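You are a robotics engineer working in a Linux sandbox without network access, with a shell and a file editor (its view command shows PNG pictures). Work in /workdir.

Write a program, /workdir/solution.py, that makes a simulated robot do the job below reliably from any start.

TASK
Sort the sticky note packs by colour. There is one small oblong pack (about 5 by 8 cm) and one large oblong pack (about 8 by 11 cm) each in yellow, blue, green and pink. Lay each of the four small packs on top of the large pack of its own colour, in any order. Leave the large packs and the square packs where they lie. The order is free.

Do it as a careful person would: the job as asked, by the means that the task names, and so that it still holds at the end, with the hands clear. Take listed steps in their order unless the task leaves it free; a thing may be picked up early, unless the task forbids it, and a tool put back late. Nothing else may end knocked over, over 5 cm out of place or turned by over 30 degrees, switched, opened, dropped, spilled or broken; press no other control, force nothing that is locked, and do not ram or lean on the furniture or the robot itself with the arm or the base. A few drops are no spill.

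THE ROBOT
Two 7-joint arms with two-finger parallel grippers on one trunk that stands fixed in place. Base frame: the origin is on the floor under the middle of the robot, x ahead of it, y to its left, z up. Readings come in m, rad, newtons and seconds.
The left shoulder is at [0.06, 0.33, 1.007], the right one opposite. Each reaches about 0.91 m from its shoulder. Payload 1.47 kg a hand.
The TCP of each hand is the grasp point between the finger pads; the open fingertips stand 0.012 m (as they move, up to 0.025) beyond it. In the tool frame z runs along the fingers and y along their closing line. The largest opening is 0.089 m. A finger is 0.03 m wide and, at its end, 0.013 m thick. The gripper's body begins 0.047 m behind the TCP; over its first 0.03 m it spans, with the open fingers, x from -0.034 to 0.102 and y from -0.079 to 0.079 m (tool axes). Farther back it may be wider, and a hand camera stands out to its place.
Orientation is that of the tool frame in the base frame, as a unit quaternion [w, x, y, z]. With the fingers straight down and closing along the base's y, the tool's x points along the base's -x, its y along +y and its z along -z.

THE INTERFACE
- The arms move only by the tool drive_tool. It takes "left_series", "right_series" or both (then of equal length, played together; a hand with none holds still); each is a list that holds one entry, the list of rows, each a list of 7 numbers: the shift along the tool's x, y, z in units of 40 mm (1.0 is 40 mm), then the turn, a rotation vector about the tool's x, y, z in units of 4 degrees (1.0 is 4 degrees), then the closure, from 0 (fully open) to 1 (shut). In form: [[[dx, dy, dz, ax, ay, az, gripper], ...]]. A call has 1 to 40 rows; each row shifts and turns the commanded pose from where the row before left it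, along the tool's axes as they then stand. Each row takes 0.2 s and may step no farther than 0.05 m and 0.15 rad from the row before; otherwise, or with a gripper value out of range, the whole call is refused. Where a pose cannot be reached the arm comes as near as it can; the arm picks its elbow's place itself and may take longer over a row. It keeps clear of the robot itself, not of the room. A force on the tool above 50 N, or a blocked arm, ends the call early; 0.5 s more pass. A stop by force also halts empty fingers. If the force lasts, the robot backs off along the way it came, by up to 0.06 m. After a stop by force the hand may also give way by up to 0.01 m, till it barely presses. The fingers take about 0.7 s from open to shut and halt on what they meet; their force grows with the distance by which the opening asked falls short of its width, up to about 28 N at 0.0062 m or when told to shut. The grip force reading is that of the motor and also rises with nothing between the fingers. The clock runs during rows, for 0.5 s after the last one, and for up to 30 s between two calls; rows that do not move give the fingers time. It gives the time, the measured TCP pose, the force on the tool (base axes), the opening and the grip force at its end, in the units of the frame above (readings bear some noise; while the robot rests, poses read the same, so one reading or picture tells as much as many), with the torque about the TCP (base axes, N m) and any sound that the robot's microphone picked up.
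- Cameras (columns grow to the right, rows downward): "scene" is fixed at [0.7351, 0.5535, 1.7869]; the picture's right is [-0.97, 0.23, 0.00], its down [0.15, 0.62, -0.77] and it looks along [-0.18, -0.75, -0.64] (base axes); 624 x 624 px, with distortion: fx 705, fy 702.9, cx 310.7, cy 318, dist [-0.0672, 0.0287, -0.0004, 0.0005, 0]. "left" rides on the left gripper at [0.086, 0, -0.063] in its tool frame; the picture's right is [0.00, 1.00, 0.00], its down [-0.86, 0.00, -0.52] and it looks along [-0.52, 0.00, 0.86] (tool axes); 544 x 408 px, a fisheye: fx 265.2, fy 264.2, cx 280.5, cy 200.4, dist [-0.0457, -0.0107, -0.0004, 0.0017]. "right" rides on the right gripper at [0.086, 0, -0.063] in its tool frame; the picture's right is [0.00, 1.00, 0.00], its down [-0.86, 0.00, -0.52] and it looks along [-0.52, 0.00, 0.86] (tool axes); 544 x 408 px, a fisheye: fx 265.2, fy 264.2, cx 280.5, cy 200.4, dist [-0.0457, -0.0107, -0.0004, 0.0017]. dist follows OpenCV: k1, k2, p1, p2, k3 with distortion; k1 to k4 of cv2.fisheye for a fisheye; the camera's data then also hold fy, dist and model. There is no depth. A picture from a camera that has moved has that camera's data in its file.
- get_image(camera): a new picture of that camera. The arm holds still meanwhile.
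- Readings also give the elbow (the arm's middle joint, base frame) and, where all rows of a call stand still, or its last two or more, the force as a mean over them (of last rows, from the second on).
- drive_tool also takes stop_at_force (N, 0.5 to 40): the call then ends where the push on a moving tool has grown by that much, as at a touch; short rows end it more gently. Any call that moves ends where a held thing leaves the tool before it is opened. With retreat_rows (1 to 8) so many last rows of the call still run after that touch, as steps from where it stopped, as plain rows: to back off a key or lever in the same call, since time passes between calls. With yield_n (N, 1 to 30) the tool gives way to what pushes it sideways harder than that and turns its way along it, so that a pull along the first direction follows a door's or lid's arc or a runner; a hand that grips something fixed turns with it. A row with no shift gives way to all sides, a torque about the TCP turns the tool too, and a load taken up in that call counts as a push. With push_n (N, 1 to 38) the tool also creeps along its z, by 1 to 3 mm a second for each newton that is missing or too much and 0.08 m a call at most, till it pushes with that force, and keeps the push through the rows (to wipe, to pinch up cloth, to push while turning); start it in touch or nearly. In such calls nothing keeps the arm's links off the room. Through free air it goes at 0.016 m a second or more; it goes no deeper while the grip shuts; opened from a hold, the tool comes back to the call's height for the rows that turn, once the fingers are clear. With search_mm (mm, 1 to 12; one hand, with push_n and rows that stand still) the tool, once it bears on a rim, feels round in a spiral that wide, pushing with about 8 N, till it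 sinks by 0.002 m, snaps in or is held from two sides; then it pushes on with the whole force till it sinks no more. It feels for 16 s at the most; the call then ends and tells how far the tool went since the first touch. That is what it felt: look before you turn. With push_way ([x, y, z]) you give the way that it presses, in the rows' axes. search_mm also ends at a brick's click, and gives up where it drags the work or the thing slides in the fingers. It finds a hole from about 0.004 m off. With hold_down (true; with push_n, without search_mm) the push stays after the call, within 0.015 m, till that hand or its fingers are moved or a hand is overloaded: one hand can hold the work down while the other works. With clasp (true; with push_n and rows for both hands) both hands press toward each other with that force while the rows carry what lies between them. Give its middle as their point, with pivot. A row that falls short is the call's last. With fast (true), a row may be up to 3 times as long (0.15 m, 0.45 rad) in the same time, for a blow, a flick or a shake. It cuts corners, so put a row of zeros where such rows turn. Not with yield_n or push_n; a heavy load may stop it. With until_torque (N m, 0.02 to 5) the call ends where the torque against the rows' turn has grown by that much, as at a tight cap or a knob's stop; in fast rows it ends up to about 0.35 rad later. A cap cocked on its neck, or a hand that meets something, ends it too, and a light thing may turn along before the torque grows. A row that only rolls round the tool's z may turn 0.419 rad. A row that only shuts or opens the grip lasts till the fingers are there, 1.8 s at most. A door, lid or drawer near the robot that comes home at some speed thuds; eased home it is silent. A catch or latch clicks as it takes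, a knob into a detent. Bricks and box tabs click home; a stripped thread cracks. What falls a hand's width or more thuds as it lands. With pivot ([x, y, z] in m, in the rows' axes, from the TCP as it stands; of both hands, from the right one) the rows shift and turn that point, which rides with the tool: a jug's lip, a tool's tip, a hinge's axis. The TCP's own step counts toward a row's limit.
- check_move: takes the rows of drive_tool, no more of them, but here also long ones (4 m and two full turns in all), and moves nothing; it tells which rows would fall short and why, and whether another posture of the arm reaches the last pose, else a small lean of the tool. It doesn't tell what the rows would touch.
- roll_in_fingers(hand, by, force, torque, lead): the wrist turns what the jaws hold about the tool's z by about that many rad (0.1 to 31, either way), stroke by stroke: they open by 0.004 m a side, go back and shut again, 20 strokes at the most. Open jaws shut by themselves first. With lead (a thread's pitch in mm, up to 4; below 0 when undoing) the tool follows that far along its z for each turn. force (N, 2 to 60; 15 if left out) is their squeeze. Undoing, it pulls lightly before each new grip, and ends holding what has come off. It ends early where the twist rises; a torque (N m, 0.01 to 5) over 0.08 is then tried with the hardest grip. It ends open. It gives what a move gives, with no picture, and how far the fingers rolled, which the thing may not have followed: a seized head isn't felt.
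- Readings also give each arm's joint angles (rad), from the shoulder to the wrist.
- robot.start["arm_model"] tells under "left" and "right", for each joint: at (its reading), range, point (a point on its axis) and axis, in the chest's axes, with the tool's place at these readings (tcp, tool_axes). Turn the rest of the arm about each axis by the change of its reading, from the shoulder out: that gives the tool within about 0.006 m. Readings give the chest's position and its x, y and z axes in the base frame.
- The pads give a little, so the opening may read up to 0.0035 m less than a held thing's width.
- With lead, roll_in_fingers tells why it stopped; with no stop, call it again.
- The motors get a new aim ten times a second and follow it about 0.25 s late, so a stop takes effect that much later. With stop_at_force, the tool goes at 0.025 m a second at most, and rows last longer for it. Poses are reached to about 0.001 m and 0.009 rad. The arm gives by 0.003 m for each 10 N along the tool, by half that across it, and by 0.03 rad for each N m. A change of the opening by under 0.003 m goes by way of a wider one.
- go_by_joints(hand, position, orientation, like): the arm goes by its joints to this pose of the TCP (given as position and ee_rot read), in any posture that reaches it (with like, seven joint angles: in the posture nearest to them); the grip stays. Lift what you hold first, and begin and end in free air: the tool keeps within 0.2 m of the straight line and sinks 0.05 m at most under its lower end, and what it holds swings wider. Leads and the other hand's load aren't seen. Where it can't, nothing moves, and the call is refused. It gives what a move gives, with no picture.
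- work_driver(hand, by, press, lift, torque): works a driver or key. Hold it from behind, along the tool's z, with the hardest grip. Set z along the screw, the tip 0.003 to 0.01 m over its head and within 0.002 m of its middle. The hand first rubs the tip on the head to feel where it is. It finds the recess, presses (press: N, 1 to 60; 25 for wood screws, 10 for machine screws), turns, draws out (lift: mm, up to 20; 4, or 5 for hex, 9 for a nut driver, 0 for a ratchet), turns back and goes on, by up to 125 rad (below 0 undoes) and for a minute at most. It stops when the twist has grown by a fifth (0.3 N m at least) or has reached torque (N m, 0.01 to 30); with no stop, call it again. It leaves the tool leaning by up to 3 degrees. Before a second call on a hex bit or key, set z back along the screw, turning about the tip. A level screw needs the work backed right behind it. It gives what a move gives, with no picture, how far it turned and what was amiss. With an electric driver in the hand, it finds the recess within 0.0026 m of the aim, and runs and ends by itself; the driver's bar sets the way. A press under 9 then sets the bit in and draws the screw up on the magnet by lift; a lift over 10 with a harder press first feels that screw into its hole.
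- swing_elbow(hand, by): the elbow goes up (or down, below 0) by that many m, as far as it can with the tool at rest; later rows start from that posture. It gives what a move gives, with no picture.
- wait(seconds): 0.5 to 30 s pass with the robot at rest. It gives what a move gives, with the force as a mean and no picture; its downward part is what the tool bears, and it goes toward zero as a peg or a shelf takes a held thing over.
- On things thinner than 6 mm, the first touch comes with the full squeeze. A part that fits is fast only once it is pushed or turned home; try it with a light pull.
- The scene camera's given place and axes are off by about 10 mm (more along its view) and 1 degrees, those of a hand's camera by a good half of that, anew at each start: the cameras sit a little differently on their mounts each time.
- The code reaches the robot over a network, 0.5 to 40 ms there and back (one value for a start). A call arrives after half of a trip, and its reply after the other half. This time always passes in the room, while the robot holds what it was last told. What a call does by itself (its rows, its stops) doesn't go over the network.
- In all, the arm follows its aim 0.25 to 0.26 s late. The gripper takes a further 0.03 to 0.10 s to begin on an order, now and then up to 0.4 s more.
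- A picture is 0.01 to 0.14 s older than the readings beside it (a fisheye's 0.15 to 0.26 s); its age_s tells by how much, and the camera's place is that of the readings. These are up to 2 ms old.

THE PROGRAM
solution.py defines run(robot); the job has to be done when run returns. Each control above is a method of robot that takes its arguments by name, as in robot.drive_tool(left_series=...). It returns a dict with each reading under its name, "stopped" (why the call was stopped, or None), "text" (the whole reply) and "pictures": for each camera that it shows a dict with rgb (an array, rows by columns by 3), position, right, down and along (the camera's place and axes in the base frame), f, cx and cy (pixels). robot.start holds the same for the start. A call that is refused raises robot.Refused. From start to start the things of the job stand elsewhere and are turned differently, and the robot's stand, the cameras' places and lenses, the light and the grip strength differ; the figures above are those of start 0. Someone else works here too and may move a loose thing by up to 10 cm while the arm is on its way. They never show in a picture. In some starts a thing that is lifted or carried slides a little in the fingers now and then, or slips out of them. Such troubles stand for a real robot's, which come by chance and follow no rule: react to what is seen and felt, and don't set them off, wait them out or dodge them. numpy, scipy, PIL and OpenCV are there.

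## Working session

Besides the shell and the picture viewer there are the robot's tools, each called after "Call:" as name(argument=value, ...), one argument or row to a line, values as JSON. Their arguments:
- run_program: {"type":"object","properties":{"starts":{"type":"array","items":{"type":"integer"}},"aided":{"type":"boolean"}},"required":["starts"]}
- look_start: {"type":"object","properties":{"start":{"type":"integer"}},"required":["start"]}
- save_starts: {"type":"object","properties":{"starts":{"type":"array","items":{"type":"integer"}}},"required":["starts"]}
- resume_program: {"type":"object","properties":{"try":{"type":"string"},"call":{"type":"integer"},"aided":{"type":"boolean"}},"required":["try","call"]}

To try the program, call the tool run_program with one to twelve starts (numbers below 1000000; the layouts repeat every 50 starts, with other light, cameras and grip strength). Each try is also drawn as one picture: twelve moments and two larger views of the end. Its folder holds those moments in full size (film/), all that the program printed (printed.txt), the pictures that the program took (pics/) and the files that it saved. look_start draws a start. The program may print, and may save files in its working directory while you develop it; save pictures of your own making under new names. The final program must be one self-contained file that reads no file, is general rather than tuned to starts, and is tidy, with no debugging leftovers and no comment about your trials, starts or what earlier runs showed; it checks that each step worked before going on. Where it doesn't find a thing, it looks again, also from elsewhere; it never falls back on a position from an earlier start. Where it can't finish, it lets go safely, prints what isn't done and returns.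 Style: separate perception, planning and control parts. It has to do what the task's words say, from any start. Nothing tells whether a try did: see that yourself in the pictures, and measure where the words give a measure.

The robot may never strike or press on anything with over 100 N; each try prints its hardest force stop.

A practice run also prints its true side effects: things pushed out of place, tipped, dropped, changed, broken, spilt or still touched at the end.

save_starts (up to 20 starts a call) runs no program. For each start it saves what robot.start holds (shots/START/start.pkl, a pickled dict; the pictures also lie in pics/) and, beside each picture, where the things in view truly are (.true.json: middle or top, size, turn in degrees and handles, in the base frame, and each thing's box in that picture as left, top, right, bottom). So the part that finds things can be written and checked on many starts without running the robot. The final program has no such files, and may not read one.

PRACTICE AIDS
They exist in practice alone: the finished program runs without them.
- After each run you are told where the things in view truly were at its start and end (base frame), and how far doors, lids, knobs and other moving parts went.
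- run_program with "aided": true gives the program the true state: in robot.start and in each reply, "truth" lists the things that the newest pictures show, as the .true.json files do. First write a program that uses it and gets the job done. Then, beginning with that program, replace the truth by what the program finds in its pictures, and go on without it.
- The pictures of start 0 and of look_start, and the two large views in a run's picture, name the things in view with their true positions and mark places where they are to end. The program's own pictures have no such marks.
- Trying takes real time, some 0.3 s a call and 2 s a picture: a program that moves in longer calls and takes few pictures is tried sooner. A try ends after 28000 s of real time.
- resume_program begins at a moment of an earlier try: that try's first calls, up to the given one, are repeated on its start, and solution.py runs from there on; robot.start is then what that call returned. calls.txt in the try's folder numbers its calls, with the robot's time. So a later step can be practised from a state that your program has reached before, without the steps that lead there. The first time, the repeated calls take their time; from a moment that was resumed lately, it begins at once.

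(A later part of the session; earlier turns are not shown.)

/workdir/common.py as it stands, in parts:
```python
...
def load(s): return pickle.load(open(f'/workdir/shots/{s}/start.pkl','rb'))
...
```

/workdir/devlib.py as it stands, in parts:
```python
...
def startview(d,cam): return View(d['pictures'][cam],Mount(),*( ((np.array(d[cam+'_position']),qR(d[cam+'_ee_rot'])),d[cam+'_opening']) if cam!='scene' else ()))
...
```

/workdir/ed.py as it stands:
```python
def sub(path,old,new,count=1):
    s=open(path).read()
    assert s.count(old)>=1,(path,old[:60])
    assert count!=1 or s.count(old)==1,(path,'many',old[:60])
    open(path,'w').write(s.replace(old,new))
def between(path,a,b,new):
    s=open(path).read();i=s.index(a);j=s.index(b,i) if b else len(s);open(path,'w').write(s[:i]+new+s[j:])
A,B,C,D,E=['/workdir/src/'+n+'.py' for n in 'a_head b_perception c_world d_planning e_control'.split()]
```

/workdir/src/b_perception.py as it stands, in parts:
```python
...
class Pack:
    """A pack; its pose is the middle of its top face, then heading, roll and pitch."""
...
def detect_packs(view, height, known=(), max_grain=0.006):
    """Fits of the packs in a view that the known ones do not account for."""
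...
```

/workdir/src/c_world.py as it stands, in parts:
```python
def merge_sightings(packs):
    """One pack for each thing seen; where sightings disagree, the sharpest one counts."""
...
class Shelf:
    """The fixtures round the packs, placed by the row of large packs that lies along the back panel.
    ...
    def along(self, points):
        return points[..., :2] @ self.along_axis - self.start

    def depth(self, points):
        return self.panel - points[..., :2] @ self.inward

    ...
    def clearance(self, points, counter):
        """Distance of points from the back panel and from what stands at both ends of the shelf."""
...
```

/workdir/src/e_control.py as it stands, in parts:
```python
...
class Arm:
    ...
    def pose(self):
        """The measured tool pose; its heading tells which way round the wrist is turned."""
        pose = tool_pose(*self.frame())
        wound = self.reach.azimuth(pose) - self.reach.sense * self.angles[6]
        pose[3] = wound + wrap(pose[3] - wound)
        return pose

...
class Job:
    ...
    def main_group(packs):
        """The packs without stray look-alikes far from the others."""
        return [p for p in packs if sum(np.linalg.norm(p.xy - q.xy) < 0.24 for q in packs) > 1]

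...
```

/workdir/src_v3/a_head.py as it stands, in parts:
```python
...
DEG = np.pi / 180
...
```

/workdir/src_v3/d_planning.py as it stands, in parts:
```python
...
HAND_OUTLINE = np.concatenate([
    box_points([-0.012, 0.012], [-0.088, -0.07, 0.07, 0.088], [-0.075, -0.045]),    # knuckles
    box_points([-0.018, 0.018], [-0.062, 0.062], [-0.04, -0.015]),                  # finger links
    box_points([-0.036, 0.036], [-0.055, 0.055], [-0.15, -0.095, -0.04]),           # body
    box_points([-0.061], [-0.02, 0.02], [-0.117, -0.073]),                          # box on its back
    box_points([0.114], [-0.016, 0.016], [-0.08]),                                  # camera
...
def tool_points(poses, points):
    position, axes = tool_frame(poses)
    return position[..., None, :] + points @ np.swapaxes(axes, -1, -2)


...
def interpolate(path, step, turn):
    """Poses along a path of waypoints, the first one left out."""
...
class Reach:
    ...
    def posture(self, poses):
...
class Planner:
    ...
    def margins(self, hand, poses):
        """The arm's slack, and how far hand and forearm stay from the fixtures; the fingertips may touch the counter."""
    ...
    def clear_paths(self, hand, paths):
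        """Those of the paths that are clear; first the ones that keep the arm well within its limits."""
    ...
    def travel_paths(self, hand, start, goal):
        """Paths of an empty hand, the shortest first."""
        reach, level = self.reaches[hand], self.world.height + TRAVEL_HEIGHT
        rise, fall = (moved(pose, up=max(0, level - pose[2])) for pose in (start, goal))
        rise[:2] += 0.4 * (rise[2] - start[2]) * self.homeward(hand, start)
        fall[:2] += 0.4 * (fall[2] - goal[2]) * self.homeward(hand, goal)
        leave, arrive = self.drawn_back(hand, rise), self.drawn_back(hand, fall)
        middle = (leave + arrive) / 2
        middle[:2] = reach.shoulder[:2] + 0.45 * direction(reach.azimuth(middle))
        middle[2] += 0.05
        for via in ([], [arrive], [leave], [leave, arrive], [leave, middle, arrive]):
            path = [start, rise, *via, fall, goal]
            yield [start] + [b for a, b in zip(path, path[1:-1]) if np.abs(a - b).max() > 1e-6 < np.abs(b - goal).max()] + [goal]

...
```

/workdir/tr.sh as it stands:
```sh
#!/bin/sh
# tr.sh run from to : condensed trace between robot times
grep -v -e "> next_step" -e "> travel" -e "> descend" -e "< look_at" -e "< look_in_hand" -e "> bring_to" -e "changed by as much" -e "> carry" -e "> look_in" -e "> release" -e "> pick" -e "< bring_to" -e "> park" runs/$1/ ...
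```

```bash
cd /workdir; cat src/b_perception.py
```

```text
# ======================================================================================
# Perception
# ======================================================================================

OTHER, GLARE, UNSEEN = len(COLOURS), len(COLOURS) + 1, len(COLOURS) + 2
LABELS = {**{colour: index for index, colour in enumerate(COLOURS)}, "white": GLARE}
OVEREXPOSED = 0.95
CORNER_SIGNS = np.array([[1, 1], [-1, 1], [-1, -1], [1, -1]], float)


@dataclass(eq=False)
class Pack:
    """A pack; its pose is the middle of its top face, then heading, roll and pitch."""
    colour: str
    kind: str
    pose: np.ndarray
    grain: float = np.inf       # size of a pixel on it in the picture that gave the pose
    dragged: float = 0.0        # how far other packs have been slid over it

    @property
    def xy(self):
        return self.pose[:2]

    @property
    def heading(self):
        return self.pose[3]

    @property
    def axes(self):
        return turned(*self.pose[3:])

    @property
    def half(self):
        return np.array(SIZES[self.kind]) / 2

    def on_top(self, local):
        """Points of the top face's plane, given along the pack's length and width."""
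        return self.pose[:3] + local @ self.axes[:, :2].T

    def corners(self, margin=0.0):
        return self.on_top(CORNER_SIGNS * (self.half + margin))

    def grid(self, inset=0.004, count=9):
        steps = np.linspace(-1, 1, count)
        return self.on_top(np.array(list(itertools.product(steps, steps))) * (self.half - inset))

    def local(self, points):
        """Points in the pack's own frame."""
        return (points - self.pose[:3]) @ self.axes

    def at(self, pose):
        return replace(self, pose=np.array(pose, float))

    def twin_of(self, other):
        """Whether both must be the same pack; only the square ones come more than once in a colour."""
        alike = (self.kind, self.colour) == (other.kind, other.colour)
        return alike and (self.kind != "square" or np.linalg.norm(self.xy - other.xy) < 0.06)

    def clashes_with(self, other):
        """Whether both would take up the same room; only small packs ever lie on others."""
        return "small" not in (self.kind, other.kind) and len(self.overlap(other, -0.005)) > 0

    def overlap(self, other, margin=0.0):
        """Corners of the area that both packs cover, seen from above."""
        if np.linalg.norm(self.xy - other.xy) > 0.13 + 2 * margin:
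            return np.zeros((0, 2))
        polygon, border = (pack.corners(margin)[:, :2].tolist() for pack in (self, other))
        for (ax, ay), (bx, by) in zip(border, border[1:] + border[:1]):
            depths = [(bx - ax) * (y - ay) - (by - ay) * (x - ax) for x, y in polygon]
            corners, polygon = list(zip(polygon, depths)), []
            for (p, p_depth), (q, q_depth) in zip(corners, corners[1:] + corners[:1]):
                if p_depth > 0:
                    polygon.append(p)
                if (p_depth > 0) != (q_depth > 0):
                    polygon.append([a + (b - a) * p_depth / (p_depth - q_depth) for a, b in zip(p, q)])
        return np.reshape(polygon, (-1, 2))


def to_hsv(rgb):
    return cv2.split(cv2.cvtColor(rgb, cv2.COLOR_RGB2HSV))


def label_pixels(rgb):
    """The pack colour, OTHER or GLARE, for each pixel of a white-balanced picture."""
    hue, saturation, value = to_hsv(cv2.GaussianBlur(rgb, (3, 3), 0.7))
    chroma = saturation * value
    labels = np.where(value > 0.78, GLARE, OTHER).astype(np.uint8)
    rules = {
        "green": (hue > 62) & (hue < 150) & (saturation > 0.11) & (chroma > 0.06),
        "yellow": (hue > 38) & (hue < 70) & (saturation > 0.33 + np.clip(hue - 58, 0, None) / 80) & (chroma > 0.11),
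        "blue": (hue > 170) & (hue < 218) & (saturation > 0.17) & (chroma > 0.105),
        "pink": ((hue > 330) | (hue < 20)) & (saturation > 0.14) & (saturation < 0.56) & (chroma > 0.1),
    }
    overexposed_rules = {       # colours pale there, and yellow and green come to share one hue
        "green": (hue > 68) & (hue < 150) & (saturation > 0.08),
        "yellow": (hue > 38) & (hue < 66) & (saturation > 0.23),
        "blue": (hue > 165) & (hue < 218) & (saturation > 0.08),
        "pink": ((hue > 330) | (hue < 20)) & (saturation > 0.08) & (saturation < 0.56),
    }
    for colour, rule in rules.items():
        labels[np.where(value > OVEREXPOSED, overexposed_rules[colour], rule & (value > 0.22))] = LABELS[colour]
    return labels


def white_balanced(rgb):
    """The picture with its colour cast taken out, judged by the greyish surfaces; clipped channels stay clipped."""
    rgb = rgb.astype(np.float32) / 255
    pixels = cv2.blur(rgb, (5, 5))[::4, ::4].reshape(-1, 3)
    top, low = pixels.max(1), pixels.min(1)
    grey = pixels[(top > 0.15) & (top < 0.9) & (top - low < 0.35 * top)]
    if len(grey) < 100:
        return rgb
    cast = np.median(grey / grey.mean(1, keepdims=True), axis=0)
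    gain = 1 + (1 / cast - 1) * np.clip((1 - rgb) / 0.12, 0, 1)
    return np.clip(rgb * gain, 0, 1).astype(np.float32)


@dataclass(eq=False)
class Mount:
    """How a camera truly sits, against its given place, and how far bright edges bloom (px)."""
    turn: tuple = (0.0, 0.0, 0.0)
    shift: tuple = (0.0, 0.0, 0.0)
    bloom: float = 0.0


class View:
    """One picture with its camera's geometry."""

    def __init__(self, picture, mount, tool=None, opening=None):
        self.rgb = white_balanced(picture["rgb"])
        self.focal = np.array([picture["f"], picture.get("fy", picture["f"])], float)
        self.centre = np.array([picture["cx"], picture["cy"]], float)
        self.dist = np.array(picture.get("dist", np.zeros(5)), float)
        self.fisheye = picture.get("model") == "fisheye"
        self.given_place = np.array(picture["position"], float)
        u, _, vt = np.linalg.svd(np.array([picture["right"], picture["down"], picture["along"]]).T)
        self.given_axes = u @ vt
        self.set_mount(mount)
        self.labels = label_pixels(self.rgb)
        if self.fisheye:
            self._hide_lens_rim()
        if tool is not None:
            self._hide_gripper(*tool, opening)

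    def set_mount(self, mount):
        self.mount = mount
        self.axes = self.given_axes @ Rotation.from_rotvec(mount.turn).as_matrix()
        self.place = self.given_place + self.given_axes @ mount.shift

    def _hide_lens_rim(self):
        rows, columns = np.indices(self.labels.shape)
        radius = np.hypot(columns - self.centre[0], rows - self.centre[1])
        self.labels[radius > 0.97 * self.focal[0]] = UNSEEN

    def _hide_gripper(self, position, axes, opening):
        inner, tip = opening / 2, fingertip_reach(opening)
        parts = [box_points([-0.038, 0.038], [y, y + 0.02], [-0.06, -0.036]) for y in np.arange(-0.06, 0.05, 0.02)]
        for side in (-1, 1):
            parts.append(box_points([-0.016, 0.016], side * np.array([inner, inner + 0.015]), [-0.03, tip + 0.001]))
            parts.append(box_points([-0.02, 0.02], side * np.array([inner - 0.004, inner + 0.03]), [-0.045, tip - 0.03]))
            parts.append(box_points([-0.012, 0.012], side * np.array([inner, 0.09]), [-0.06, -0.025]))
        for part in parts:
            outline = cv2.convexHull(np.int32(self.project(position + part @ axes.T)))
            cv2.fillConvexPoly(self.labels, outline, UNSEEN)
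            cv2.polylines(self.labels, [outline], True, UNSEEN, 3)

    def _distort(self, flat):
        k1, k2, p1, p2, k3 = self.dist
        x, y = flat[..., 0], flat[..., 1]
        r2 = x * x + y * y
        gain = 1 + r2 * (k1 + r2 * (k2 + r2 * k3))
        return np.stack([x * gain + 2 * p1 * x * y + p2 * (r2 + 2 * x * x),
                         y * gain + p1 * (r2 + 2 * y * y) + 2 * p2 * x * y], axis=-1)

    def _fisheye_gain(self, angle):
        return np.polyval([*self.dist[3::-1], 1.0], angle ** 2)

    def project(self, points):
        seen = (points - self.place) @ self.axes
        if self.fisheye:
            radius = np.maximum(np.linalg.norm(seen[..., :2], axis=-1, keepdims=True), 1e-9)
            angle = np.minimum(np.arctan2(radius, seen[..., 2:]), 1.6)
            flat = seen[..., :2] / radius * angle * self._fisheye_gain(angle)
        else:
            flat = self._distort(np.clip(seen[..., :2] / np.maximum(seen[..., 2:], 1e-3), -1.5, 1.5))
        return flat * self.focal + self.centre

    def rays(self, pixels):
        """Unit rays through pixels, in the camera's own axes."""
        flat = (pixels - self.centre) / self.focal
        if self.fisheye:
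            radius = np.maximum(np.linalg.norm(flat, axis=-1, keepdims=True), 1e-9)
            angle = radius
            for _ in range(10):
                angle = np.minimum(radius / self._fisheye_gain(angle), 1.6)
            return np.concatenate([flat / radius * np.sin(angle), np.cos(angle)], axis=-1)
        guess = flat
        for _ in range(10):
            guess = guess + flat - self._distort(guess)
        rays = np.concatenate([guess, np.ones_like(guess[..., :1])], axis=-1)
        return rays / np.linalg.norm(rays, axis=-1, keepdims=True)

    def on_level(self, pixels, height):
        """Where the rays through pixels meet a level plane."""
        rays = self.rays(pixels) @ self.axes.T
        return self.place + rays * (height - self.place[2]) / np.minimum(rays[..., 2:], -0.02)

    def sample(self, points):
        """Colours and labels at points in space."""
        pixels = self.project(points).astype(np.float32)
        maps = pixels.reshape(-1, pixels.shape[-2], 2)
        colours = cv2.remap(self.rgb, maps, None, cv2.INTER_LINEAR, borderMode=cv2.BORDER_REPLICATE)
        labels = cv2.remap(self.labels, maps, None, cv2.INTER_NEAREST, borderValue=UNSEEN)
        return colours.reshape(points.shape), labels.reshape(points.shape[:-1])

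    def grain(self, point):
        """Length that one pixel covers on a level surface at this point, the worse way."""
        offset = point - self.place
        return (offset @ offset) / max(-offset[2], 1e-3) / self.focal[0]


# ---- fitting a pack's pose to the edges of its top face ------------------------------

EDGE_SAMPLES = 10
# How far a fit may stray from its guess, for a pack that lies
FLAT = np.array([0.02, 0.02, 1e-4, 0.3, 1e-3, 1e-3])        # on the counter,
PROPPED = np.array([0.02, 0.02, 5e-4, 0.3, 0.015, 0.015])   # on known packs,
LEVEL = np.array([0.05, 0.05, 0.008, 0.3, 0.012, 0.012])    # level at a doubtful height,
LEANING = np.array([0.02, 0.02, 0.003, 0.3, 0.07, 0.07])    # or on something unknown.


@dataclass
class Edges:
    """Points found on a pack's outline in one view."""
    view: View
    rays: np.ndarray        # in the camera's axes
    sides: np.ndarray       # the side that each ray belongs to
    visible: np.ndarray     # how many samples of each side were in sight

    def misfit(self, pack):
        """How far outside the pack's outline each point lies, in pixels."""
        corners = (pack.corners() - self.view.place) @ self.view.axes
        a, b = corners, corners[[1, 2, 3, 0]]
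        normals = a[:, [1, 2, 0]] * b[:, [2, 0, 1]] - a[:, [2, 0, 1]] * b[:, [1, 2, 0]]
        normals /= np.sqrt((normals ** 2).sum(axis=1, keepdims=True))
        return np.sum(normals[self.sides] * self.rays, axis=1) * self.view.focal[0] - self.view.mount.bloom


def find_edges(view, pack, reach, covers=()):
    """Search across each side of the top face, from the inside, for the first clear change of colour."""
    grain = np.linalg.norm(pack.pose[:3] - view.place) / view.focal[0]
    step = grain / 2
    count = int(max(reach / step, 4)) + 4
    across = np.arange(-count, count + 1) * step
    starts = CORNER_SIGNS * pack.half
    spans = np.roll(starts, -1, axis=0) - starts
    along = spans / np.linalg.norm(spans, axis=1, keepdims=True)
    outward = np.stack([along[:, 1], -along[:, 0]], axis=1)
    feet = starts[:, None] + np.linspace(0.08, 0.92, EDGE_SAMPLES)[None, :, None] * spans[:, None]
    lines = feet[:, :, None] + across[None, None, :, None] * outward[:, None, None]
    samples = [view.sample(pack.on_top(lines + shift * along[:, None, None])) for shift in (0, -0.0015, 0.0015)]
    colours, labels = np.mean([s[0] for s in samples], axis=0), samples[0][1]

    in_sight = (labels[:, :, count - 4:count + 5] != UNSEEN).all(axis=2)
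    for cover in covers:
        in_sight &= ~hidden_by(view, cover, pack.on_top(feet))
    change = np.linalg.norm(colours[:, :, 2:] - colours[:, :, :-2], axis=3)
    change /= np.linalg.norm(colours[:, :, :count].mean(axis=2), axis=2)[..., None] + 0.05
    middle = change[:, :, 1:-1]
    peaks = (middle >= change[:, :, :-2]) & (middle > change[:, :, 2:])
    peaks &= middle > np.maximum(0.3 * middle.max(axis=2, keepdims=True), 0.018)
    inside = np.isin(labels, (LABELS[pack.colour], GLARE))
    peaks[:, :, :2] = False
    peaks[:, :, 2:] &= inside[:, :, :-6] & (labels[:, :, 6:] != UNSEEN)

    sides, spots = np.nonzero(in_sight & peaks.any(axis=2))
    first = peaks[sides, spots].argmax(axis=1)
    before, peak, after = (change[sides, spots, first + k] for k in range(3))
    offset = across[first + 2] + step * (before - after) / (2 * (before - 2 * peak + after) - 1e-9)
    points = pack.on_top(feet[sides, spots] + offset[:, None] * outward[sides])
    rays = (points - view.place) @ view.axes
    return Edges(view, rays / np.linalg.norm(rays, axis=1, keepdims=True), sides, in_sight.sum(axis=1))


def hidden_by(view, cover, points):
    """Which points the camera cannot see because another pack is in the way."""
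    eye, targets = cover.local(view.place), cover.local(points)
    hidden = np.zeros(points.shape[:-1], bool)
    for level in (0.0, -THICKNESS):
        share = (eye[2] - level) / np.maximum(eye[2] - targets[..., 2], 1e-6)
        crossing = eye[:2] + share[..., None] * (targets[..., :2] - eye[:2])
        hidden |= (share < 1.02) & (np.abs(crossing) < cover.half + 0.004).all(axis=-1)
    return hidden


class Fit:
    """A pack's pose together with the evidence for it."""

    def __init__(self, pack, edges):
        self.pack, self.edges = pack, edges
        pixel = np.linalg.norm(pack.pose[:3] - edges.view.place) / edges.view.focal[0]
        misfit = np.abs(edges.misfit(pack)) / np.hypot(1.1, 0.001 / pixel)
        self.supporting = edges.rays[misfit < 1] @ edges.view.axes.T
        support = np.bincount(edges.sides[misfit < 1], minlength=4)
        self.score = np.clip(1 - misfit ** 2, 0, None).sum() / max(edges.visible.sum(), 1)
        self.agreement = support.sum() / max(edges.visible.sum(), 1)
        # Firm: enough of the outline shows to fix the pose of a pack of known size.
        self.firm = self.agreement > 0.6 and (support >= 3).sum() >= 3 and support.sum() >= 18
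        # Complete: all four sides show, so the size is beyond doubt too.
        self.complete = self.agreement > 0.7 and support.min() >= 3

    def stands_out_from(self, packs):
        """Whether the evidence is more than the outlines of other packs of the same colour."""
        place, own = self.edges.view.place, np.ones(len(self.supporting), bool)
        for other in (p for p in packs if p.colour == self.pack.colour):
            spots = place + self.supporting * (other.pose[2] - place[2]) / self.supporting[:, 2:]
            beyond = (np.abs(other.local(spots)[:, :2]) - other.half).max(axis=1)
            own &= (beyond < -0.003) | (beyond > BACKING)
        return own.sum() >= 8


def fit_pack(view, guess, leeway, covers=(), reaches=(0.006, 0.003, 0.0015)):
    """Move a guessed pack until its outline lies on the edges in the picture."""
    pack = guess
    for reach in reaches:
        edges = find_edges(view, pack, reach, covers)
        if len(edges.sides) < 8:
            break
        tolerance = max(0.5, 0.25 * reach / view.grain(pack.pose[:3]))

        def residuals(stray):
            misfit = edges.misfit(guess.at(guess.pose + stray * leeway)) / tolerance
            return np.r_[np.sign(misfit) * np.sqrt(np.log1p(misfit ** 2)), stray]

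        stray = least_squares(residuals, (pack.pose - guess.pose) / leeway, method="lm", max_nfev=100,
                              xtol=1e-4, ftol=1e-4).x
        pack = guess.at(guess.pose + stray * leeway)
    pack = replace(pack, grain=view.grain(pack.pose[:3]))
    return Fit(pack, edges)


# ---- searching for packs -------------------------------------------------------------

CELL = 0.0015


def level_grid(centre, height, half, cell, heading=0.0):
    steps = np.arange(-round(half / cell), round(half / cell) + 1) * cell
    u, v = np.meshgrid(steps, steps)
    axes = turned(heading)
    return np.r_[centre[:2], height] + u[..., None] * axes[:, 0] + v[..., None] * axes[:, 1]


class Patch:
    """A part of a view, redrawn as seen from straight above, for finding rectangles of one colour."""

    def __init__(self, view, colour, centre, height, half):
        self.colour = colour
        self.points = level_grid(centre, height, half, CELL)
        self.rgb, self.labels = view.sample(self.points)
        self.own = self.labels == LABELS[colour]
        self.free = self.own.copy()                         # not yet put down to any pack
        self.fresh_edges = np.ones(self.own.shape, bool)    # not on the outline of a known pack
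        self.view = view
        self.span = int(np.clip(round(view.grain(np.r_[centre[:2], height]) / CELL), 1, 3))

    def explain(self, pack):
        """Put down to a known pack the area that it covers in the picture."""
        top = pack.corners()
        outlines = []
        for corners in (top, np.r_[top, top - THICKNESS * pack.axes[:, 2]]):
            rays = corners - self.view.place
            spots = self.view.place + rays * (self.points[0, 0, 2] - self.view.place[2]) / rays[:, 2:]
            outlines.append(cv2.convexHull(np.int32(np.round((spots - self.points[0, 0])[:, :2] / CELL))))
        mask = np.zeros(self.own.shape, np.uint8)
        cv2.fillConvexPoly(mask, outlines[1], 1)
        cv2.polylines(mask, outlines[1:], True, 1, 2 * self.span + 1)
        self.free &= mask == 0
        cv2.fillConvexPoly(mask, outlines[0], 0)
        cv2.polylines(mask, outlines, True, 1, 2 * self.span + 1)
        self.fresh_edges &= mask == 0

    def free_area(self):
        return cv2.erode(self.free.astype(np.uint8), np.ones((3, 3), np.uint8)).sum() * CELL ** 2

    def best_rectangle(self, kinds):
        """The pack whose outline best lies on edges and whose inside takes up most of the free colour."""
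        size = self.own.shape[0]
        worth = np.select([self.own, self.labels == OTHER], [0.0, -1.5], -0.15)
        free_cells = np.clip(self.free.sum(), *(np.prod(SIZES[kind]) / CELL ** 2 for kind in ("small", "large")))
        layers = np.dstack([worth, self.fresh_edges, self.labels != UNSEEN, self.free]).astype(np.float32)
        brightness = np.linalg.norm(np.median(self.rgb[self.own], axis=0))
        best_score, best = 0.1, None
        for heading in np.arange(0, 90, 4) * DEG:
            warp = cv2.getRotationMatrix2D(((size - 1) / 2,) * 2, heading / DEG, 1)
            rgb = cv2.warpAffine(self.rgb, warp, (size, size), borderMode=cv2.BORDER_REPLICATE)
            worth, fresh, seen, free = cv2.split(cv2.warpAffine(layers, warp, (size, size), borderValue=(-1, 0, 0, 0)))
            edges = []
            for axis in (1, 0):
                step = np.roll(rgb, self.span, axis) - np.roll(rgb, -self.span, axis)
                contrast = np.sqrt(np.einsum("ijk,ijk->ij", step, step)) / brightness
                edges.append(np.where(seen > 0.99, contrast / (contrast + 0.12) * (0.4 + 0.6 * fresh), 0.3))
            for kind, crosswise in itertools.product(kinds, (0, 1)):
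                dx, dy = np.roll(np.round(np.array(SIZES[kind]) / 2 / CELL).astype(int), crosswise)
                upright = cv2.blur(edges[0].astype(np.float32), (1, 2 * dy - 3))
                level = cv2.blur(edges[1].astype(np.float32), (2 * dx - 3, 1))
                score = (np.roll(upright, dx, 1) + np.roll(upright, -dx, 1)
                         + np.roll(level, dy, 0) + np.roll(level, -dy, 0)) / 4
                score += cv2.blur(worth + free * np.float32(2.4 * dx * dy / free_cells), (2 * dx - 3, 2 * dy - 3))
                score = score[dy:size - dy, dx:size - dx]
                row, column = np.unravel_index(score.argmax(), score.shape)
                if score[row, column] > best_score:
                    offset = (np.array([column + dx, row + dy, 0]) - [(size - 1) / 2, (size - 1) / 2, 0]) * CELL
                    middle = self.points[size // 2, size // 2] + turned(heading) @ offset
                    pose = np.r_[middle, heading + crosswise * np.pi / 2, 0, 0]
                    best_score, best = score[row, column], Pack(self.colour, kind, pose)
        return best


def colour_blobs(view, height, max_grain):
    """Colour, middle and half size of each patch of pack colour, or of white, that could lie on the counter."""
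    for colour, label in LABELS.items():
        mask = cv2.morphologyEx(np.uint8(view.labels == label), cv2.MORPH_OPEN, np.ones((3, 3), np.uint8))
        for outline in cv2.findContours(mask, cv2.RETR_EXTERNAL, cv2.CHAIN_APPROX_NONE)[0]:
            spots = view.on_level(outline[:, 0].astype(float), height)
            low, high = spots.min(axis=0), spots.max(axis=0)
            middle, half = (low + high) / 2, (high - low).max() / 2
            area = cv2.contourArea(np.float32(spots[:, :2]))
            if area > (2e-3 if colour == "white" else 5e-4) and half < 0.16 and view.grain(middle) < max_grain:
                yield colour, middle, half


def rim_colour(view, pack):
    """The colour of a pack whose top is overexposed to white, told by the dimmer rim round it; None if unclear."""
    corners = np.array([pack.corners(margin) for margin in np.linspace(-0.005, 0.005, 21)])
    rings = np.concatenate(np.linspace(corners, np.roll(corners, 1, axis=1), 14, axis=1)[:, 1:-1].swapaxes(0, 1), axis=1)
    hue, saturation, value = to_hsv(view.sample(rings)[0])
    chroma = np.where(value < OVEREXPOSED, saturation * value, 0)
    hues = np.take_along_axis(hue, chroma.argmax(axis=0)[None], axis=0)[0, chroma.max(axis=0) > 0.07]
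    greenish = hues[(hues > 38) & (hues < 130)]
    votes = {"pink": np.sum((hues > 335) | (hues < 20)), "blue": np.sum((hues > 165) & (hues < 220))}
    if len(greenish):
        top_saturation = np.median(to_hsv(view.sample(pack.grid()[None])[0])[1])
        votes["green" if np.median(greenish) > 58 + 40 * top_saturation else "yellow"] = len(greenish)
    colour = max(votes, key=votes.get)
    return colour if votes[colour] > 0.4 * rings.shape[1] else None


def detect_packs(view, height, known=(), max_grain=0.006):
    """Fits of the packs in a view that the known ones do not account for."""
    found = []
    for colour, middle, half in colour_blobs(view, height, max_grain):
        patch = Patch(view, colour, middle, height, max(half + 0.03, 0.085))
        patch.free &= (np.abs(patch.points - middle)[..., :2] < half + 0.01).all(axis=2)
        for pack in [*known, *(fit.pack for fit in found)]:
            if np.linalg.norm(pack.xy - middle[:2]) < 0.3:
                patch.explain(pack)
        while patch.free_area() > 4e-4:
            area, guess = patch.free_area(), patch.best_rectangle(SIZES)
            if guess is not None and colour == "white":
                guess.colour = rim_colour(view, guess)
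            if guess is None or guess.colour is None:
                break
            fits = (fit_pack(view, guess, leeway) for leeway in ([LEVEL, LEANING] if guess.kind == "small" else [LEVEL]))
            fit = next((fit for fit in fits if fit.complete), None)
            if fit is None:
                break
            patch.explain(fit.pack)
            if patch.free_area() > area - 3e-4:
                break
            found.append(fit)
    return found
```

```bash
cd /workdir; cat common.py; cat t_sketch.py; ls shots | wc -l; W=200 ./tr.sh 020_start113 0 12 | head -30
```

```text
import json,pickle,numpy as np
def load(s): return pickle.load(open(f'/workdir/shots/{s}/start.pkl','rb'))
SZ={(0.109,0.079):'Lp',(0.108,0.079):'Lg',(0.111,0.079):'Lb',(0.104,0.079):'Ly',(0.079,0.059):'sp',(0.079,0.055):'sb'}
def truth(s):
    th={}
    for c in ['scene','left','right']:
        for t in json.load(open(f'/workdir/shots/{s}/pics/000_{c}.true.json'))['things']:
            th[(t['name'],tuple(t['centre']))]=t
    return list(th.values())
import cv2
from scipy.optimize import least_squares
from scipy.spatial.transform import Rotation as Rot
def camR(p): 
    R=np.array([p['right'],p['down'],p['along']]).T; u,_,v=np.linalg.svd(R); return u@v
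def proj(p,X,R=None,t=None):
    R=camR(p) if R is None else R; t=np.array(p['position']) if t is None else t
    c=(np.atleast_2d(X)-t)@R; d=p['dist']
    if p['model']=='fisheye':
        r=np.hypot(c[:,0],c[:,1]); th=np.arctan2(r,c[:,2]); td=th*(1+d[0]*th**2+d[1]*th**4+d[2]*th**6+d[3]*th**8)
        x=c[:,0]/r*td;y=c[:,1]/r*td
    else:
        a=c[:,0]/c[:,2];b=c[:,1]/c[:,2];r2=a*a+b*b;k=1+d[0]*r2+d[1]*r2**2+d[4]*r2**3
        x=a*k+2*d[2]*a*b+d[3]*(r2+2*a*a);y=b*k+d[2]*(r2+2*b*b)+2*d[3]*a*b
    return np.c_[x*p['f']+p['cx'],y*p['fy']+p['cy']]
def corners(t):
    a=np.radians(t['yaw']);R=Rot.from_euler('z',a).as_matrix()
    s=np.array([[i,j,k] for i in(-1,1) for j in(-1,1) for k in(-1,1)])*np.array(t['size'])/2
    return s@R.T+t['centre']
def calib(s,cam='scene'):
    p=load(s)['pictures'][cam];T=[t for t in json.load(open(f'/workdir/shots/{s}/pics/000_{cam}.true.json'))['things'] if 'sticky' in t['name'] and t['tilt']==0 and 'box' in t and min(t['box'])>0 and max(t['box'])<623]
    R0=camR(p);t0=np.array(p['position'])
    def res(x):
        R=Rot.from_rotvec(x[:3]).as_matrix()@R0;o=[]
        for t in T:
            u=proj(p,corners(t),R,t0+x[3:]);o+=list(np.r_[u.min(0),u.max(0)]-t['box'])
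        return np.r_[o,x[:3]/.02*.3,x[3:]/.015*.3]
    r=least_squares(res,np.zeros(6),loss='soft_l1')
    return p,Rot.from_rotvec(r.x[:3]).as_matrix()@R0,t0+r.x[3:],r
def shelf(s):
    T=truth(s);b=[t for t in T if t['size'][:2]==[0.079,0.055]][0]
    ang=round((b['yaw']+18)/45)*45
    R=Rot.from_euler('z',ang,degrees=True).as_matrix()
    o=np.r_[b['centre'][:2],0]-R@np.array([0.749,0.516,0])
    return R,o
SQ={(.565,.149):'green',(.633,.267):'blue',(.635,.019):'pink',(.438,.709):'green',(.419,.832):'pink',(.691,.55):'yellow',(.428,.959):'blue',(.55,.9):'yellow'}
def labelled(s,T=None):
    R,o=shelf(s);out=[]
    for t in (truth(s) if T is None else T):
        if 'sticky' not in t['name']: continue
        t=dict(t);k=t['name'].split()[0];p=R.T@(np.array(t['centre'])-o);t['kind']=k;t['shelf']=p
        n=SZ.get(tuple(t['size'][:2]))
        if k=='square': t['colour']=SQ[min(SQ,key=lambda q:np.hypot(q[0]-p[0],q[1]-p[1]))]
        elif n: t['colour']={'p':'pink','g':'green','b':'blue','y':'yellow'}[n[1]]
        else: t['colour']='green' if p[0]>.62 else 'yellow'
        out.append(t)
    return out
from devlib import *
import types
S=sorted(map(int,os.listdir('shots')))[int(sys.argv[1])::2];E=[]
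for s in S:
    d=load(s);T=labelled(s);R,o=shelf(s);t0=time.time()
    sight=[];ok=False
    for k,cam in enumerate(['scene','left','right']):
        sight+=[f.pack for f in detect_packs(startview(d,cam),.93)]
        packs=Job.main_group(merge_sightings(sight))
        if sum(p.kind=='large' for p in packs)>=3 and len(packs)>=8: ok=True;break
    if not ok: print(s,'NO SKETCH',len(packs));continue
    sh=Shelf(packs,.06)
    face=wrap(sh.facing-np.arctan2(R[1,0],R[0,0]))/DEG
    pan=[sh.depth((R@[.79,y,0]+o)[:2]) for y in(0,.6)];st=sh.along((R@[.7,-.045,0]+o)[:2])
    bad=[]
    for p in packs:
        m=min(T,key=lambda t:np.hypot(*(p.xy-t['centre'][:2]))+(.03 if t['colour']!=p.colour else 0));e=np.hypot(*(p.xy-m['centre'][:2]))
        if not(e<.07 and (m['kind'],m['colour'])==(p.kind,p.colour)) and (p.kind!='square' or e<.04): bad.append(f"{p.kind[:2]}-{p.colour[0]}{p.xy.round(2)}({m['kind'][:2]}{m['colour'][0]} {e:.2f})")
    miss=[k_[0]+c[0] for k_ in('small','large') for c in COLOURS if not any((p.kind,p.colour)==(k_,c) for p in packs)]
    E.append([face,*pan,st,sh.length,time.time()-t0])
    if bad or miss or k or abs(face)>6 or max(np.abs(pan))>.05 or abs(st)>.05: print(s,'views',k+1,bad,miss,np.round(E[-1],3))
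print(np.percentile(E,[0,50,100],axis=0).round(3))
110
   0.0 c0   > survey()
   0.0 c0    > sketch()
   0.0 c0    < sketch None cpu7
   0.0 c0     < travel RAISED no clear way there
   0.0 c0    < park RAISED no clear way there
   0.0 c0    > calibrate(left)
```

```bash
cd /workdir; export OMP_NUM_THREADS=1 OPENBLAS_NUM_THREADS=1
cat > mk_sk.py <<'E'
from devlib import *
S=sorted(map(int,os.listdir('shots')))[int(sys.argv[1])::2];out={}
for s in S:
    d=load(s);sight=[]
    for k,cam in enumerate(['scene','left','right']):
        sight+=[f.pack for f in detect_packs(startview(d,cam),.93)]
        packs=Job.main_group(merge_sightings(sight))
        if sum(p.kind=='large' for p in packs)>=3 and len(packs)>=8: out[s]=[p.__dict__ for p in packs];break
pickle.dump(out,open(f'sk{sys.argv[1]}.pkl','wb'))
E
(python3 mk_sk.py 0 & python3 mk_sk.py 1; wait)
python3 - <<'E'
from devlib import *
for s in sorted(map(int,os.listdir('shots'))):
    if s%50 in (0,1,2,3,4,5,13):
        d=load(s);print(s,d['left_position'],d['left_ee_rot'],d['right_position'],d['right_ee_rot'])
A=np.array([[*load(s)['left_position'],*load(s)['right_position']] for s in sorted(map(int,os.listdir('shots')))])
print(np.percentile(A,[0,5,50,95,100],axis=0).round(3))
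E
```

```text
0 [0.4479, 0.4291, 1.097] [0.0, 0.0, 1.0, 0.0] [0.3042, -0.3933, 1.2185] [0.0, 0.0, 1.0, 0.0]
1 [0.311, 0.4341, 1.1541] [0.0, 0.0, 1.0, 0.0] [0.3873, 0.0588, 1.0969] [0.0, 0.0, 1.0, 0.0]
2 [0.32, -0.0142, 1.1795] [0.0, 0.0, 1.0, 0.0] [0.3377, -0.4434, 1.1375] [0.0, 0.0, 1.0, 0.0]
3 [0.3577, 0.5316, 1.123] [0.0, 0.0, 1.0, 0.0] [0.3148, 0.0594, 1.1679] [0.0, 0.0, 1.0, 0.0]
4 [0.3197, 0.4015, 1.1843] [0.0, 0.0, 1.0, 0.0] [0.3167, 0.0482, 1.1389] [0.0, 0.0, 1.0, 0.0]
5 [0.0683, 0.7303, 1.1179] [0.0, 0.0, 1.0, 0.0] [0.3199, 0.0157, 1.2097] [0.0, 0.0, 1.0, 0.0]
13 [0.1863, 0.71, 1.1366] [0.0, 0.0, 1.0, 0.0] [0.3201, 0.0144, 1.1759] [0.0, 0.0, 1.0, 0.0]
50 [0.3445, 0.4028, 1.182] [0.0, 0.0, 1.0, 0.0] [0.2819, -0.4003, 1.1852] [0.0, 0.0, 1.0, 0.0]
51 [0.385, 0.4136, 1.2144] [0.0, 0.0, 1.0, 0.0] [0.3871, 0.0597, 1.0971] [0.0, 0.0, 1.0, 0.0]
63 [0.3546, 0.5108, 1.151] [0.0, 0.0, 1.0, 0.0] [0.314, 0.0621, 1.1891] [0.0, 0.0, 1.0, 0.0]
100 [0.3444, 0.4026, 1.2084] [0.0, 0.0, 1.0, 0.0] [0.4415, -0.4983, 1.1784] [0.0, 0.0, 1.0, 0.0]
101 [0.3095, 0.4486, 1.1672] [0.0, 0.0, 1.0, 0.0] [0.3905, 0.0295, 1.0971] [0.0, 0.0, 1.0, 0.0]
102 [0.3444, 0.4027, 1.1932] [0.0, 0.0, 1.0, 0.0] [0.3969, -0.4835, 1.1972] [0.0, 0.0, 1.0, 0.0]
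103 [0.3764, 0.5145, 1.1494] [0.0, 0.0, 1.0, 0.0] [0.3142, 0.0625, 1.2025] [0.0, 0.0, 1.0, 0.0]
104 [0.3926, 0.441, 1.2091] [0.0, 0.0, 1.0, 0.0] [0.3154, 0.0558, 1.147] [0.0, 0.0, 1.0, 0.0]
105 [0.0684, 0.7305, 1.159] [0.0, 0.0, 1.0, 0.0] [0.3885, 0.0491, 1.1249] [0.0, 0.0, 1.0, 0.0]
113 [0.1865, 0.7101, 1.1852] [0.0, 0.0, 1.0, 0.0] [0.3902, 0.0334, 1.0972] [0.0, 0.0, 1.0, 0.0]
150 [0.448, 0.4292, 1.1591] [0.001, 0.0, 1.0, 0.0] [0.2837, -0.4248, 1.2049] [0.0, 0.0, 1.0, 0.0]
151 [0.355, 0.4582, 1.1307] [0.0, 0.0, 1.0, 0.0] [0.3141, 0.0618, 1.1953] [0.001, 0.0, 1.0, 0.0]
152 [0.4481, 0.4293, 1.0969] [0.0, 0.0, 1.0, 0.0] [0.3503, -0.4549, 1.1601] [0.0, 0.0, 1.0, 0.0]
153 [0.3336, 0.4863, 1.2189] [-0.002, 0.0, 1.0, 0.0] [0.3917, 0.0022, 1.1614] [0.0, 0.0, 1.0, 0.0]
154 [0.4113, 0.4269, 1.1198] [0.0, 0.0, 1.0, 0.0] [0.3906, 0.0285, 1.1265] [0.0, 0.0, 1.0, 0.0]
155 [0.3218, 0.3331, 1.1633] [0.0, 0.0, 1.0, 0.0] [0.3914, 0.0135, 1.1367] [0.0, 0.0, 1.0, 0.0]
163 [0.4177, 0.4544, 1.1494] [0.0, 0.0, 1.0, 0.0] [0.3899, 0.0378, 1.0971] [0.0, 0.0, 1.0, 0.0]
[[ 0.068 -0.058  1.097  0.282 -0.541  1.097]
 [ 0.068 -0.019  1.106  0.314 -0.507  1.097]
 [ 0.344  0.449  1.163  0.359  0.019  1.158]
 [ 0.424  0.73   1.218  0.392  0.061  1.208]
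 [ 0.448  0.731  1.227  0.442  0.072  1.221]]
```

```bash
cd /workdir; export OMP_NUM_THREADS=1 OPENBLAS_NUM_THREADS=1
cat > t_park.py <<'E'
from devlib import *
import types
SK={**pickle.load(open('sk0.pkl','rb')),**pickle.load(open('sk1.pkl','rb'))}
for s in sorted(SK):
    d=load(s);job=Job(types.SimpleNamespace(start=d));w=job.world
    w.packs=[Pack(**p) for p in SK[s]];w.shelf=Shelf(w.packs,.06)
    for h,arm in job.arms.items():
        rest=job.planner.rest(h)
        P=list(job.planner.clear_paths(h,job.planner.travel_paths(h,arm.aim,rest)))
        if len(P)<2:
            print(s,h,len(P),arm.aim[:3].round(3),(arm.aim[3:]/DEG).round(),'start',np.round(job.planner.margins(h,arm.aim),3),'rest',np.round(job.planner.margins(h,rest),3))
            if not P and len(sys.argv)>1:
              for path in job.planner.travel_paths(h,arm.aim,rest):
                sl,cl=job.planner.margins(h,np.concatenate([path[:1],interpolate(path,.015,.1)]))
                print('   ',len(path),sl.min().round(3),sl.argmin(),cl.min().round(3),cl.argmin(),len(sl))
E
python3 t_park.py v
```

```text
6 right 0 [0.402 0.057 1.075] [180.   0.   0.] start [0.036 0.   ] rest [0.09 0.1 ]
    2 0.036 0 -0.026 3 45
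    3 0.036 0 -0.026 3 51
    3 0.036 0 -0.008 3 47
    4 0.036 0 -0.008 3 52
    5 0.036 0 -0.005 3 54
15 right 1 [0.405 0.034 1.1  ] [180.   0.   0.] start [0.034 0.009] rest [0.09 0.1 ]
16 right 1 [0.402 0.06  1.075] [180.   0.   0.] start [0.037 0.018] rest [0.09 0.1 ]
66 right 0 [0.403 0.052 1.075] [180.   0.   0.] start [0.036 0.002] rest [0.09 0.1 ]
    2 0.036 0 -0.019 3 45
    3 0.036 0 -0.023 3 50
    3 0.036 0 -0.006 3 46
    4 0.036 0 -0.006 3 52
    5 0.036 0 -0.005 3 54
72 right 0 [0.403 0.054 1.075] [180.   0.   0.] start [0.036 0.002] rest [0.09 0.1 ]
    2 0.036 0 -0.026 3 45
    3 0.036 0 -0.026 3 51
    3 0.036 0 -0.005 4 46
    4 0.036 0 -0.005 4 52
    5 0.036 0 -0.002 3 54
108 right 1 [0.402 0.059 1.075] [180.   0.   0.] start [0.037 0.016] rest [0.09 0.1 ]
113 right 0 [0.405 0.033 1.075] [180.   0.   0.] start [0.034 0.002] rest [0.09 0.1 ]
    2 0.034 0 -0.025 3 43
    3 0.034 0 -0.026 3 49
    3 0.034 0 -0.006 3 45
    4 0.034 0 -0.006 3 51
    5 0.034 0 -0.005 3 53
156 right 0 [0.403 0.054 1.075] [180.   0.   0.] start [0.036 0.002] rest [0.09 0.1 ]
    2 0.036 0 -0.026 3 45
    3 0.036 0 -0.026 3 50
    3 0.036 0 -0.005 3 46
    4 0.036 0 -0.005 4 52
    5 0.036 0 -0.004 3 54
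161 right 1 [0.405 0.033 1.097] [180.   0.   0.] start [ 0.034 -0.004] rest [0.09 0.1 ]
```

```bash
cd /workdir; export OMP_NUM_THREADS=1 OPENBLAS_NUM_THREADS=1
python3 - <<'E'
from ed import *
sub(D,"""        for via in ([], [arrive], [leave], [leave, arrive], [leave, middle, arrive]):
""","""        turn_there = [np.r_[middle[:3], pose[3:]] for pose in (leave, arrive)]
        for via in ([], [arrive], [leave], [leave, arrive], [leave, middle, arrive], [leave, *turn_there, arrive]):
""")
E
python3 t_park.py v; cat show.py; python3 show.py 020_start169:11,12,13,14,15,16; grep -n "GONE\|landed\|slipped" runs/020_start169/trace.txt | head -12
```

```text
6 right 0 [0.402 0.057 1.075] [180.   0.   0.] start [0.036 0.   ] rest [0.09 0.1 ]
    2 0.036 0 -0.026 3 45
    3 0.036 0 -0.026 3 51
    3 0.036 0 -0.008 3 47
    4 0.036 0 -0.008 3 52
    5 0.036 0 -0.005 3 54
    6 -0.004 22 -0.005 3 84
15 right 1 [0.405 0.034 1.1  ] [180.   0.   0.] start [0.034 0.009] rest [0.09 0.1 ]
16 right 1 [0.402 0.06  1.075] [180.   0.   0.] start [0.037 0.018] rest [0.09 0.1 ]
66 right 0 [0.403 0.052 1.075] [180.   0.   0.] start [0.036 0.002] rest [0.09 0.1 ]
    2 0.036 0 -0.019 3 45
    3 0.036 0 -0.023 3 50
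    3 0.036 0 -0.006 3 46
    4 0.036 0 -0.006 3 52
    5 0.036 0 -0.005 3 54
    6 -0.005 22 -0.005 3 84
72 right 0 [0.403 0.054 1.075] [180.   0.   0.] start [0.036 0.002] rest [0.09 0.1 ]
    2 0.036 0 -0.026 3 45
    3 0.036 0 -0.026 3 51
    3 0.036 0 -0.005 4 46
    4 0.036 0 -0.005 4 52
    5 0.036 0 -0.002 3 54
    6 -0.004 22 -0.005 3 84
108 right 1 [0.402 0.059 1.075] [180.   0.   0.] start [0.037 0.016] rest [0.09 0.1 ]
113 right 0 [0.405 0.033 1.075] [180.   0.   0.] start [0.034 0.002] rest [0.09 0.1 ]
    2 0.034 0 -0.025 3 43
    3 0.034 0 -0.026 3 49
    3 0.034 0 -0.006 3 45
    4 0.034 0 -0.006 3 51
    5 0.034 0 -0.005 3 53
    6 -0.006 22 -0.005 3 83
156 right 0 [0.403 0.054 1.075] [180.   0.   0.] start [0.036 0.002] rest [0.09 0.1 ]
    2 0.036 0 -0.026 3 45
    3 0.036 0 -0.026 3 50
    3 0.036 0 -0.005 3 46
    4 0.036 0 -0.005 4 52
    5 0.036 0 -0.004 3 54
    6 -0.004 22 -0.005 3 84
161 right 1 [0.405 0.033 1.097] [180.   0.   0.] start [ 0.034 -0.004] rest [0.09 0.1 ]
from devlib import *
ims=[]
for a in sys.argv[1:]:
    run,ns=a.split(':');lg=Log(run)
    for n in map(int,ns.split(',')):
        v=lg.view(n);im=overlay(v,front(v,lg.after(n)) if n in lg.ups else []);cv2.putText(im,f'{run} #{n}',(5,15),0,.5,(255,255,255));ims.append(cv2.resize(im,(544,408)))
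cv2.imwrite('view/show.png',tile(ims,min(3,len(ims)) if len(ims)!=4 else 2))
41: 109.9 c63    < carry RAISED the pack slipped out of the fingers
42: 109.9 c63   < bring_to_large RAISED the pack slipped out of the fingers
60: 134.4 c85    < carry RAISED the pack slipped out of the fingers
61: 134.4 c85   < bring_to_large RAISED the pack slipped out of the fingers
65: 138.3 c90   update view#12 n=13 smb:2/-1/0 sqg:3/0/0 smg:3/0/0 sqy:3/0/0 lay:1/0/-0 sqp:4/0/0 smp:2/-8/-0 GONE {('small', 'yellow')}
76: 150.8 c101  < pick RAISED a finger landed on something
87: 159.5 c109  < pick RAISED a finger landed on something
98: 167.7 c117  < pick RAISED a finger landed on something
109: 175.8 c125  < pick RAISED a finger landed on something
120: 184.2 c133  < pick RAISED a finger landed on something
131: 192.1 c141  < pick RAISED a finger landed on something
142: 200.2 c149  < pick RAISED a finger landed on something
```

```bash
cd /workdir; export OMP_NUM_THREADS=1 OPENBLAS_NUM_THREADS=1
python3 - <<'E'
from devlib import *
import types
SK={**pickle.load(open('sk0.pkl','rb')),**pickle.load(open('sk1.pkl','rb'))}
s=113;d=load(s);job=Job(types.SimpleNamespace(start=d));w=job.world
w.packs=[Pack(**p) for p in SK[s]];w.shelf=sh=Shelf(w.packs,.06);print(sh.__dict__)
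arm=job.arms['right'];P=list(job.planner.travel_paths('right',arm.aim,job.planner.rest('right')))[-1]
print(np.round(P,3))
for p in np.concatenate([P[:1],interpolate(P,.015,.1)])[:30:2]:
    pts=tool_points(p,HAND_OUTLINE);c=sh.clearance(pts,w.height);i=c.argmin()
    print(p.round(3),np.round(job.planner.margins('right',p),3),HAND_OUTLINE[i],c[i].round(3),sh.along(pts[i]).round(3),sh.depth(pts[i]).round(3),(pts[i,2]-w.height).round(3),(arm.reach.posture(p).angles/DEG).round())
E
```

```text
{'doubt': 0.06, 'along_axis': array([-0.00477999,  0.99998858]), 'inward': array([0.99998858, 0.00477999]), 'panel': np.float64(0.7440009956674808), 'start': np.float64(-0.06151052727933883), 'length': np.float64(0.955367889134844), 'table_start': np.float64(0.655660005275947), 'table_depth': np.float64(0.48153217839159135)}
[[ 0.405  0.033  1.075  3.142  0.     0.   ]
 [ 0.405  0.033  1.1    3.142  0.     0.   ]
 [ 0.496 -0.218  1.205  3.142  0.     0.   ]
 [ 0.496 -0.218  1.205 -0.436  0.    -0.262]
 [ 0.441 -0.508  1.21  -0.436  0.    -0.262]
 [ 0.386 -0.482  1.21  -0.436  0.    -0.262]]
[0.405 0.033 1.075 3.142 0.    0.   ] [0.034 0.002] [-0.018 -0.062 -0.015] 0.007 0.031 0.336 0.192 [  48.    3.    0.   92.    0.   85. -132.]
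[0.405 0.033 1.1   3.142 0.    0.   ] [0.034 0.006] [-0.018 -0.062 -0.015] 0.032 0.031 0.336 0.217 [  48.    4.    0.   87.    0.   89. -132.]
[0.414 0.008 1.11  3.142 0.    0.   ] [0.03  0.001] [-0.018 -0.062 -0.015] 0.043 0.006 0.327 0.228 [  45.    2.    0.   88.    0.   91. -135.]
[ 0.423 -0.017  1.121  3.142  0.     0.   ] [0.027 0.011] [-0.018 -0.062 -0.015] 0.053 -0.019 0.318 0.238 [  42.    0.    0.   88.    0.   92. -138.]
[ 0.432 -0.042  1.132  3.142  0.     0.   ] [0.023 0.022] [-0.018 -0.062 -0.015] 0.064 -0.045 0.309 0.249 [  39.   -1.    0.   88.    0.   94. -141.]
[ 0.441 -0.067  1.142  3.142  0.     0.   ] [0.019 0.032] [-0.018 -0.062 -0.015] 0.074 -0.07 0.3 0.259 [  36.   -2.    0.   87.    0.   95. -144.]
[ 0.451 -0.092  1.152  3.142  0.     0.   ] [0.015 0.043] [-0.018 -0.062 -0.015] 0.085 -0.095 0.291 0.27 [  32.   -3.    0.   86.    0.   97. -148.]
[ 0.46  -0.118  1.163  3.142  0.     0.   ] [0.011 0.053] [-0.018 -0.062 -0.015] 0.095 -0.12 0.282 0.28 [  29.   -3.    0.   84.    0.   99. -151.]
[ 0.469 -0.143  1.174  3.142  0.     0.   ] [0.007 0.063] [-0.018 -0.062 -0.015] 0.106 -0.146 0.273 0.291 [  25.   -3.    0.   82.    0.  101. -155.]
[ 0.478 -0.168  1.184  3.142  0.     0.   ] [0.002 0.074] [-0.018 -0.062 -0.015] 0.116 -0.171 0.264 0.301 [  22.   -2.    0.   79.    0.  103. -158.]
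[ 0.487 -0.193  1.195  3.142  0.     0.   ] [-0.002  0.085] [-0.018 -0.062 -0.015] 0.127 -0.196 0.255 0.312 [  18.   -1.    0.   76.   -0.  105. -162.]
[ 0.496 -0.218  1.205  3.142  0.     0.   ] [-0.006  0.095] [-0.018 -0.062 -0.015] 0.137 -0.221 0.246 0.322 [  15.    0.    0.   73.    0.  107. -165.]
[ 0.496 -0.218  1.205  2.943  0.    -0.015] [0.008 0.095] [-0.018 -0.062 -0.015] 0.137 -0.221 0.258 0.322 [  15.    2.    0.   71.    0.  108. -154.]
[ 0.496 -0.218  1.205  2.744  0.    -0.029] [0.022 0.095] [-0.061  0.02  -0.117] 0.135 -0.16 0.195 0.423 [  15.    3.    0.   69.    1.  109. -142.]
[ 0.496 -0.218  1.205  2.545  0.    -0.044] [0.036 0.095] [-0.04  0.05 -0.29] 0.129 -0.14 0.189 0.596 [  15.    4.    0.   68.    2.  110. -131.]
```

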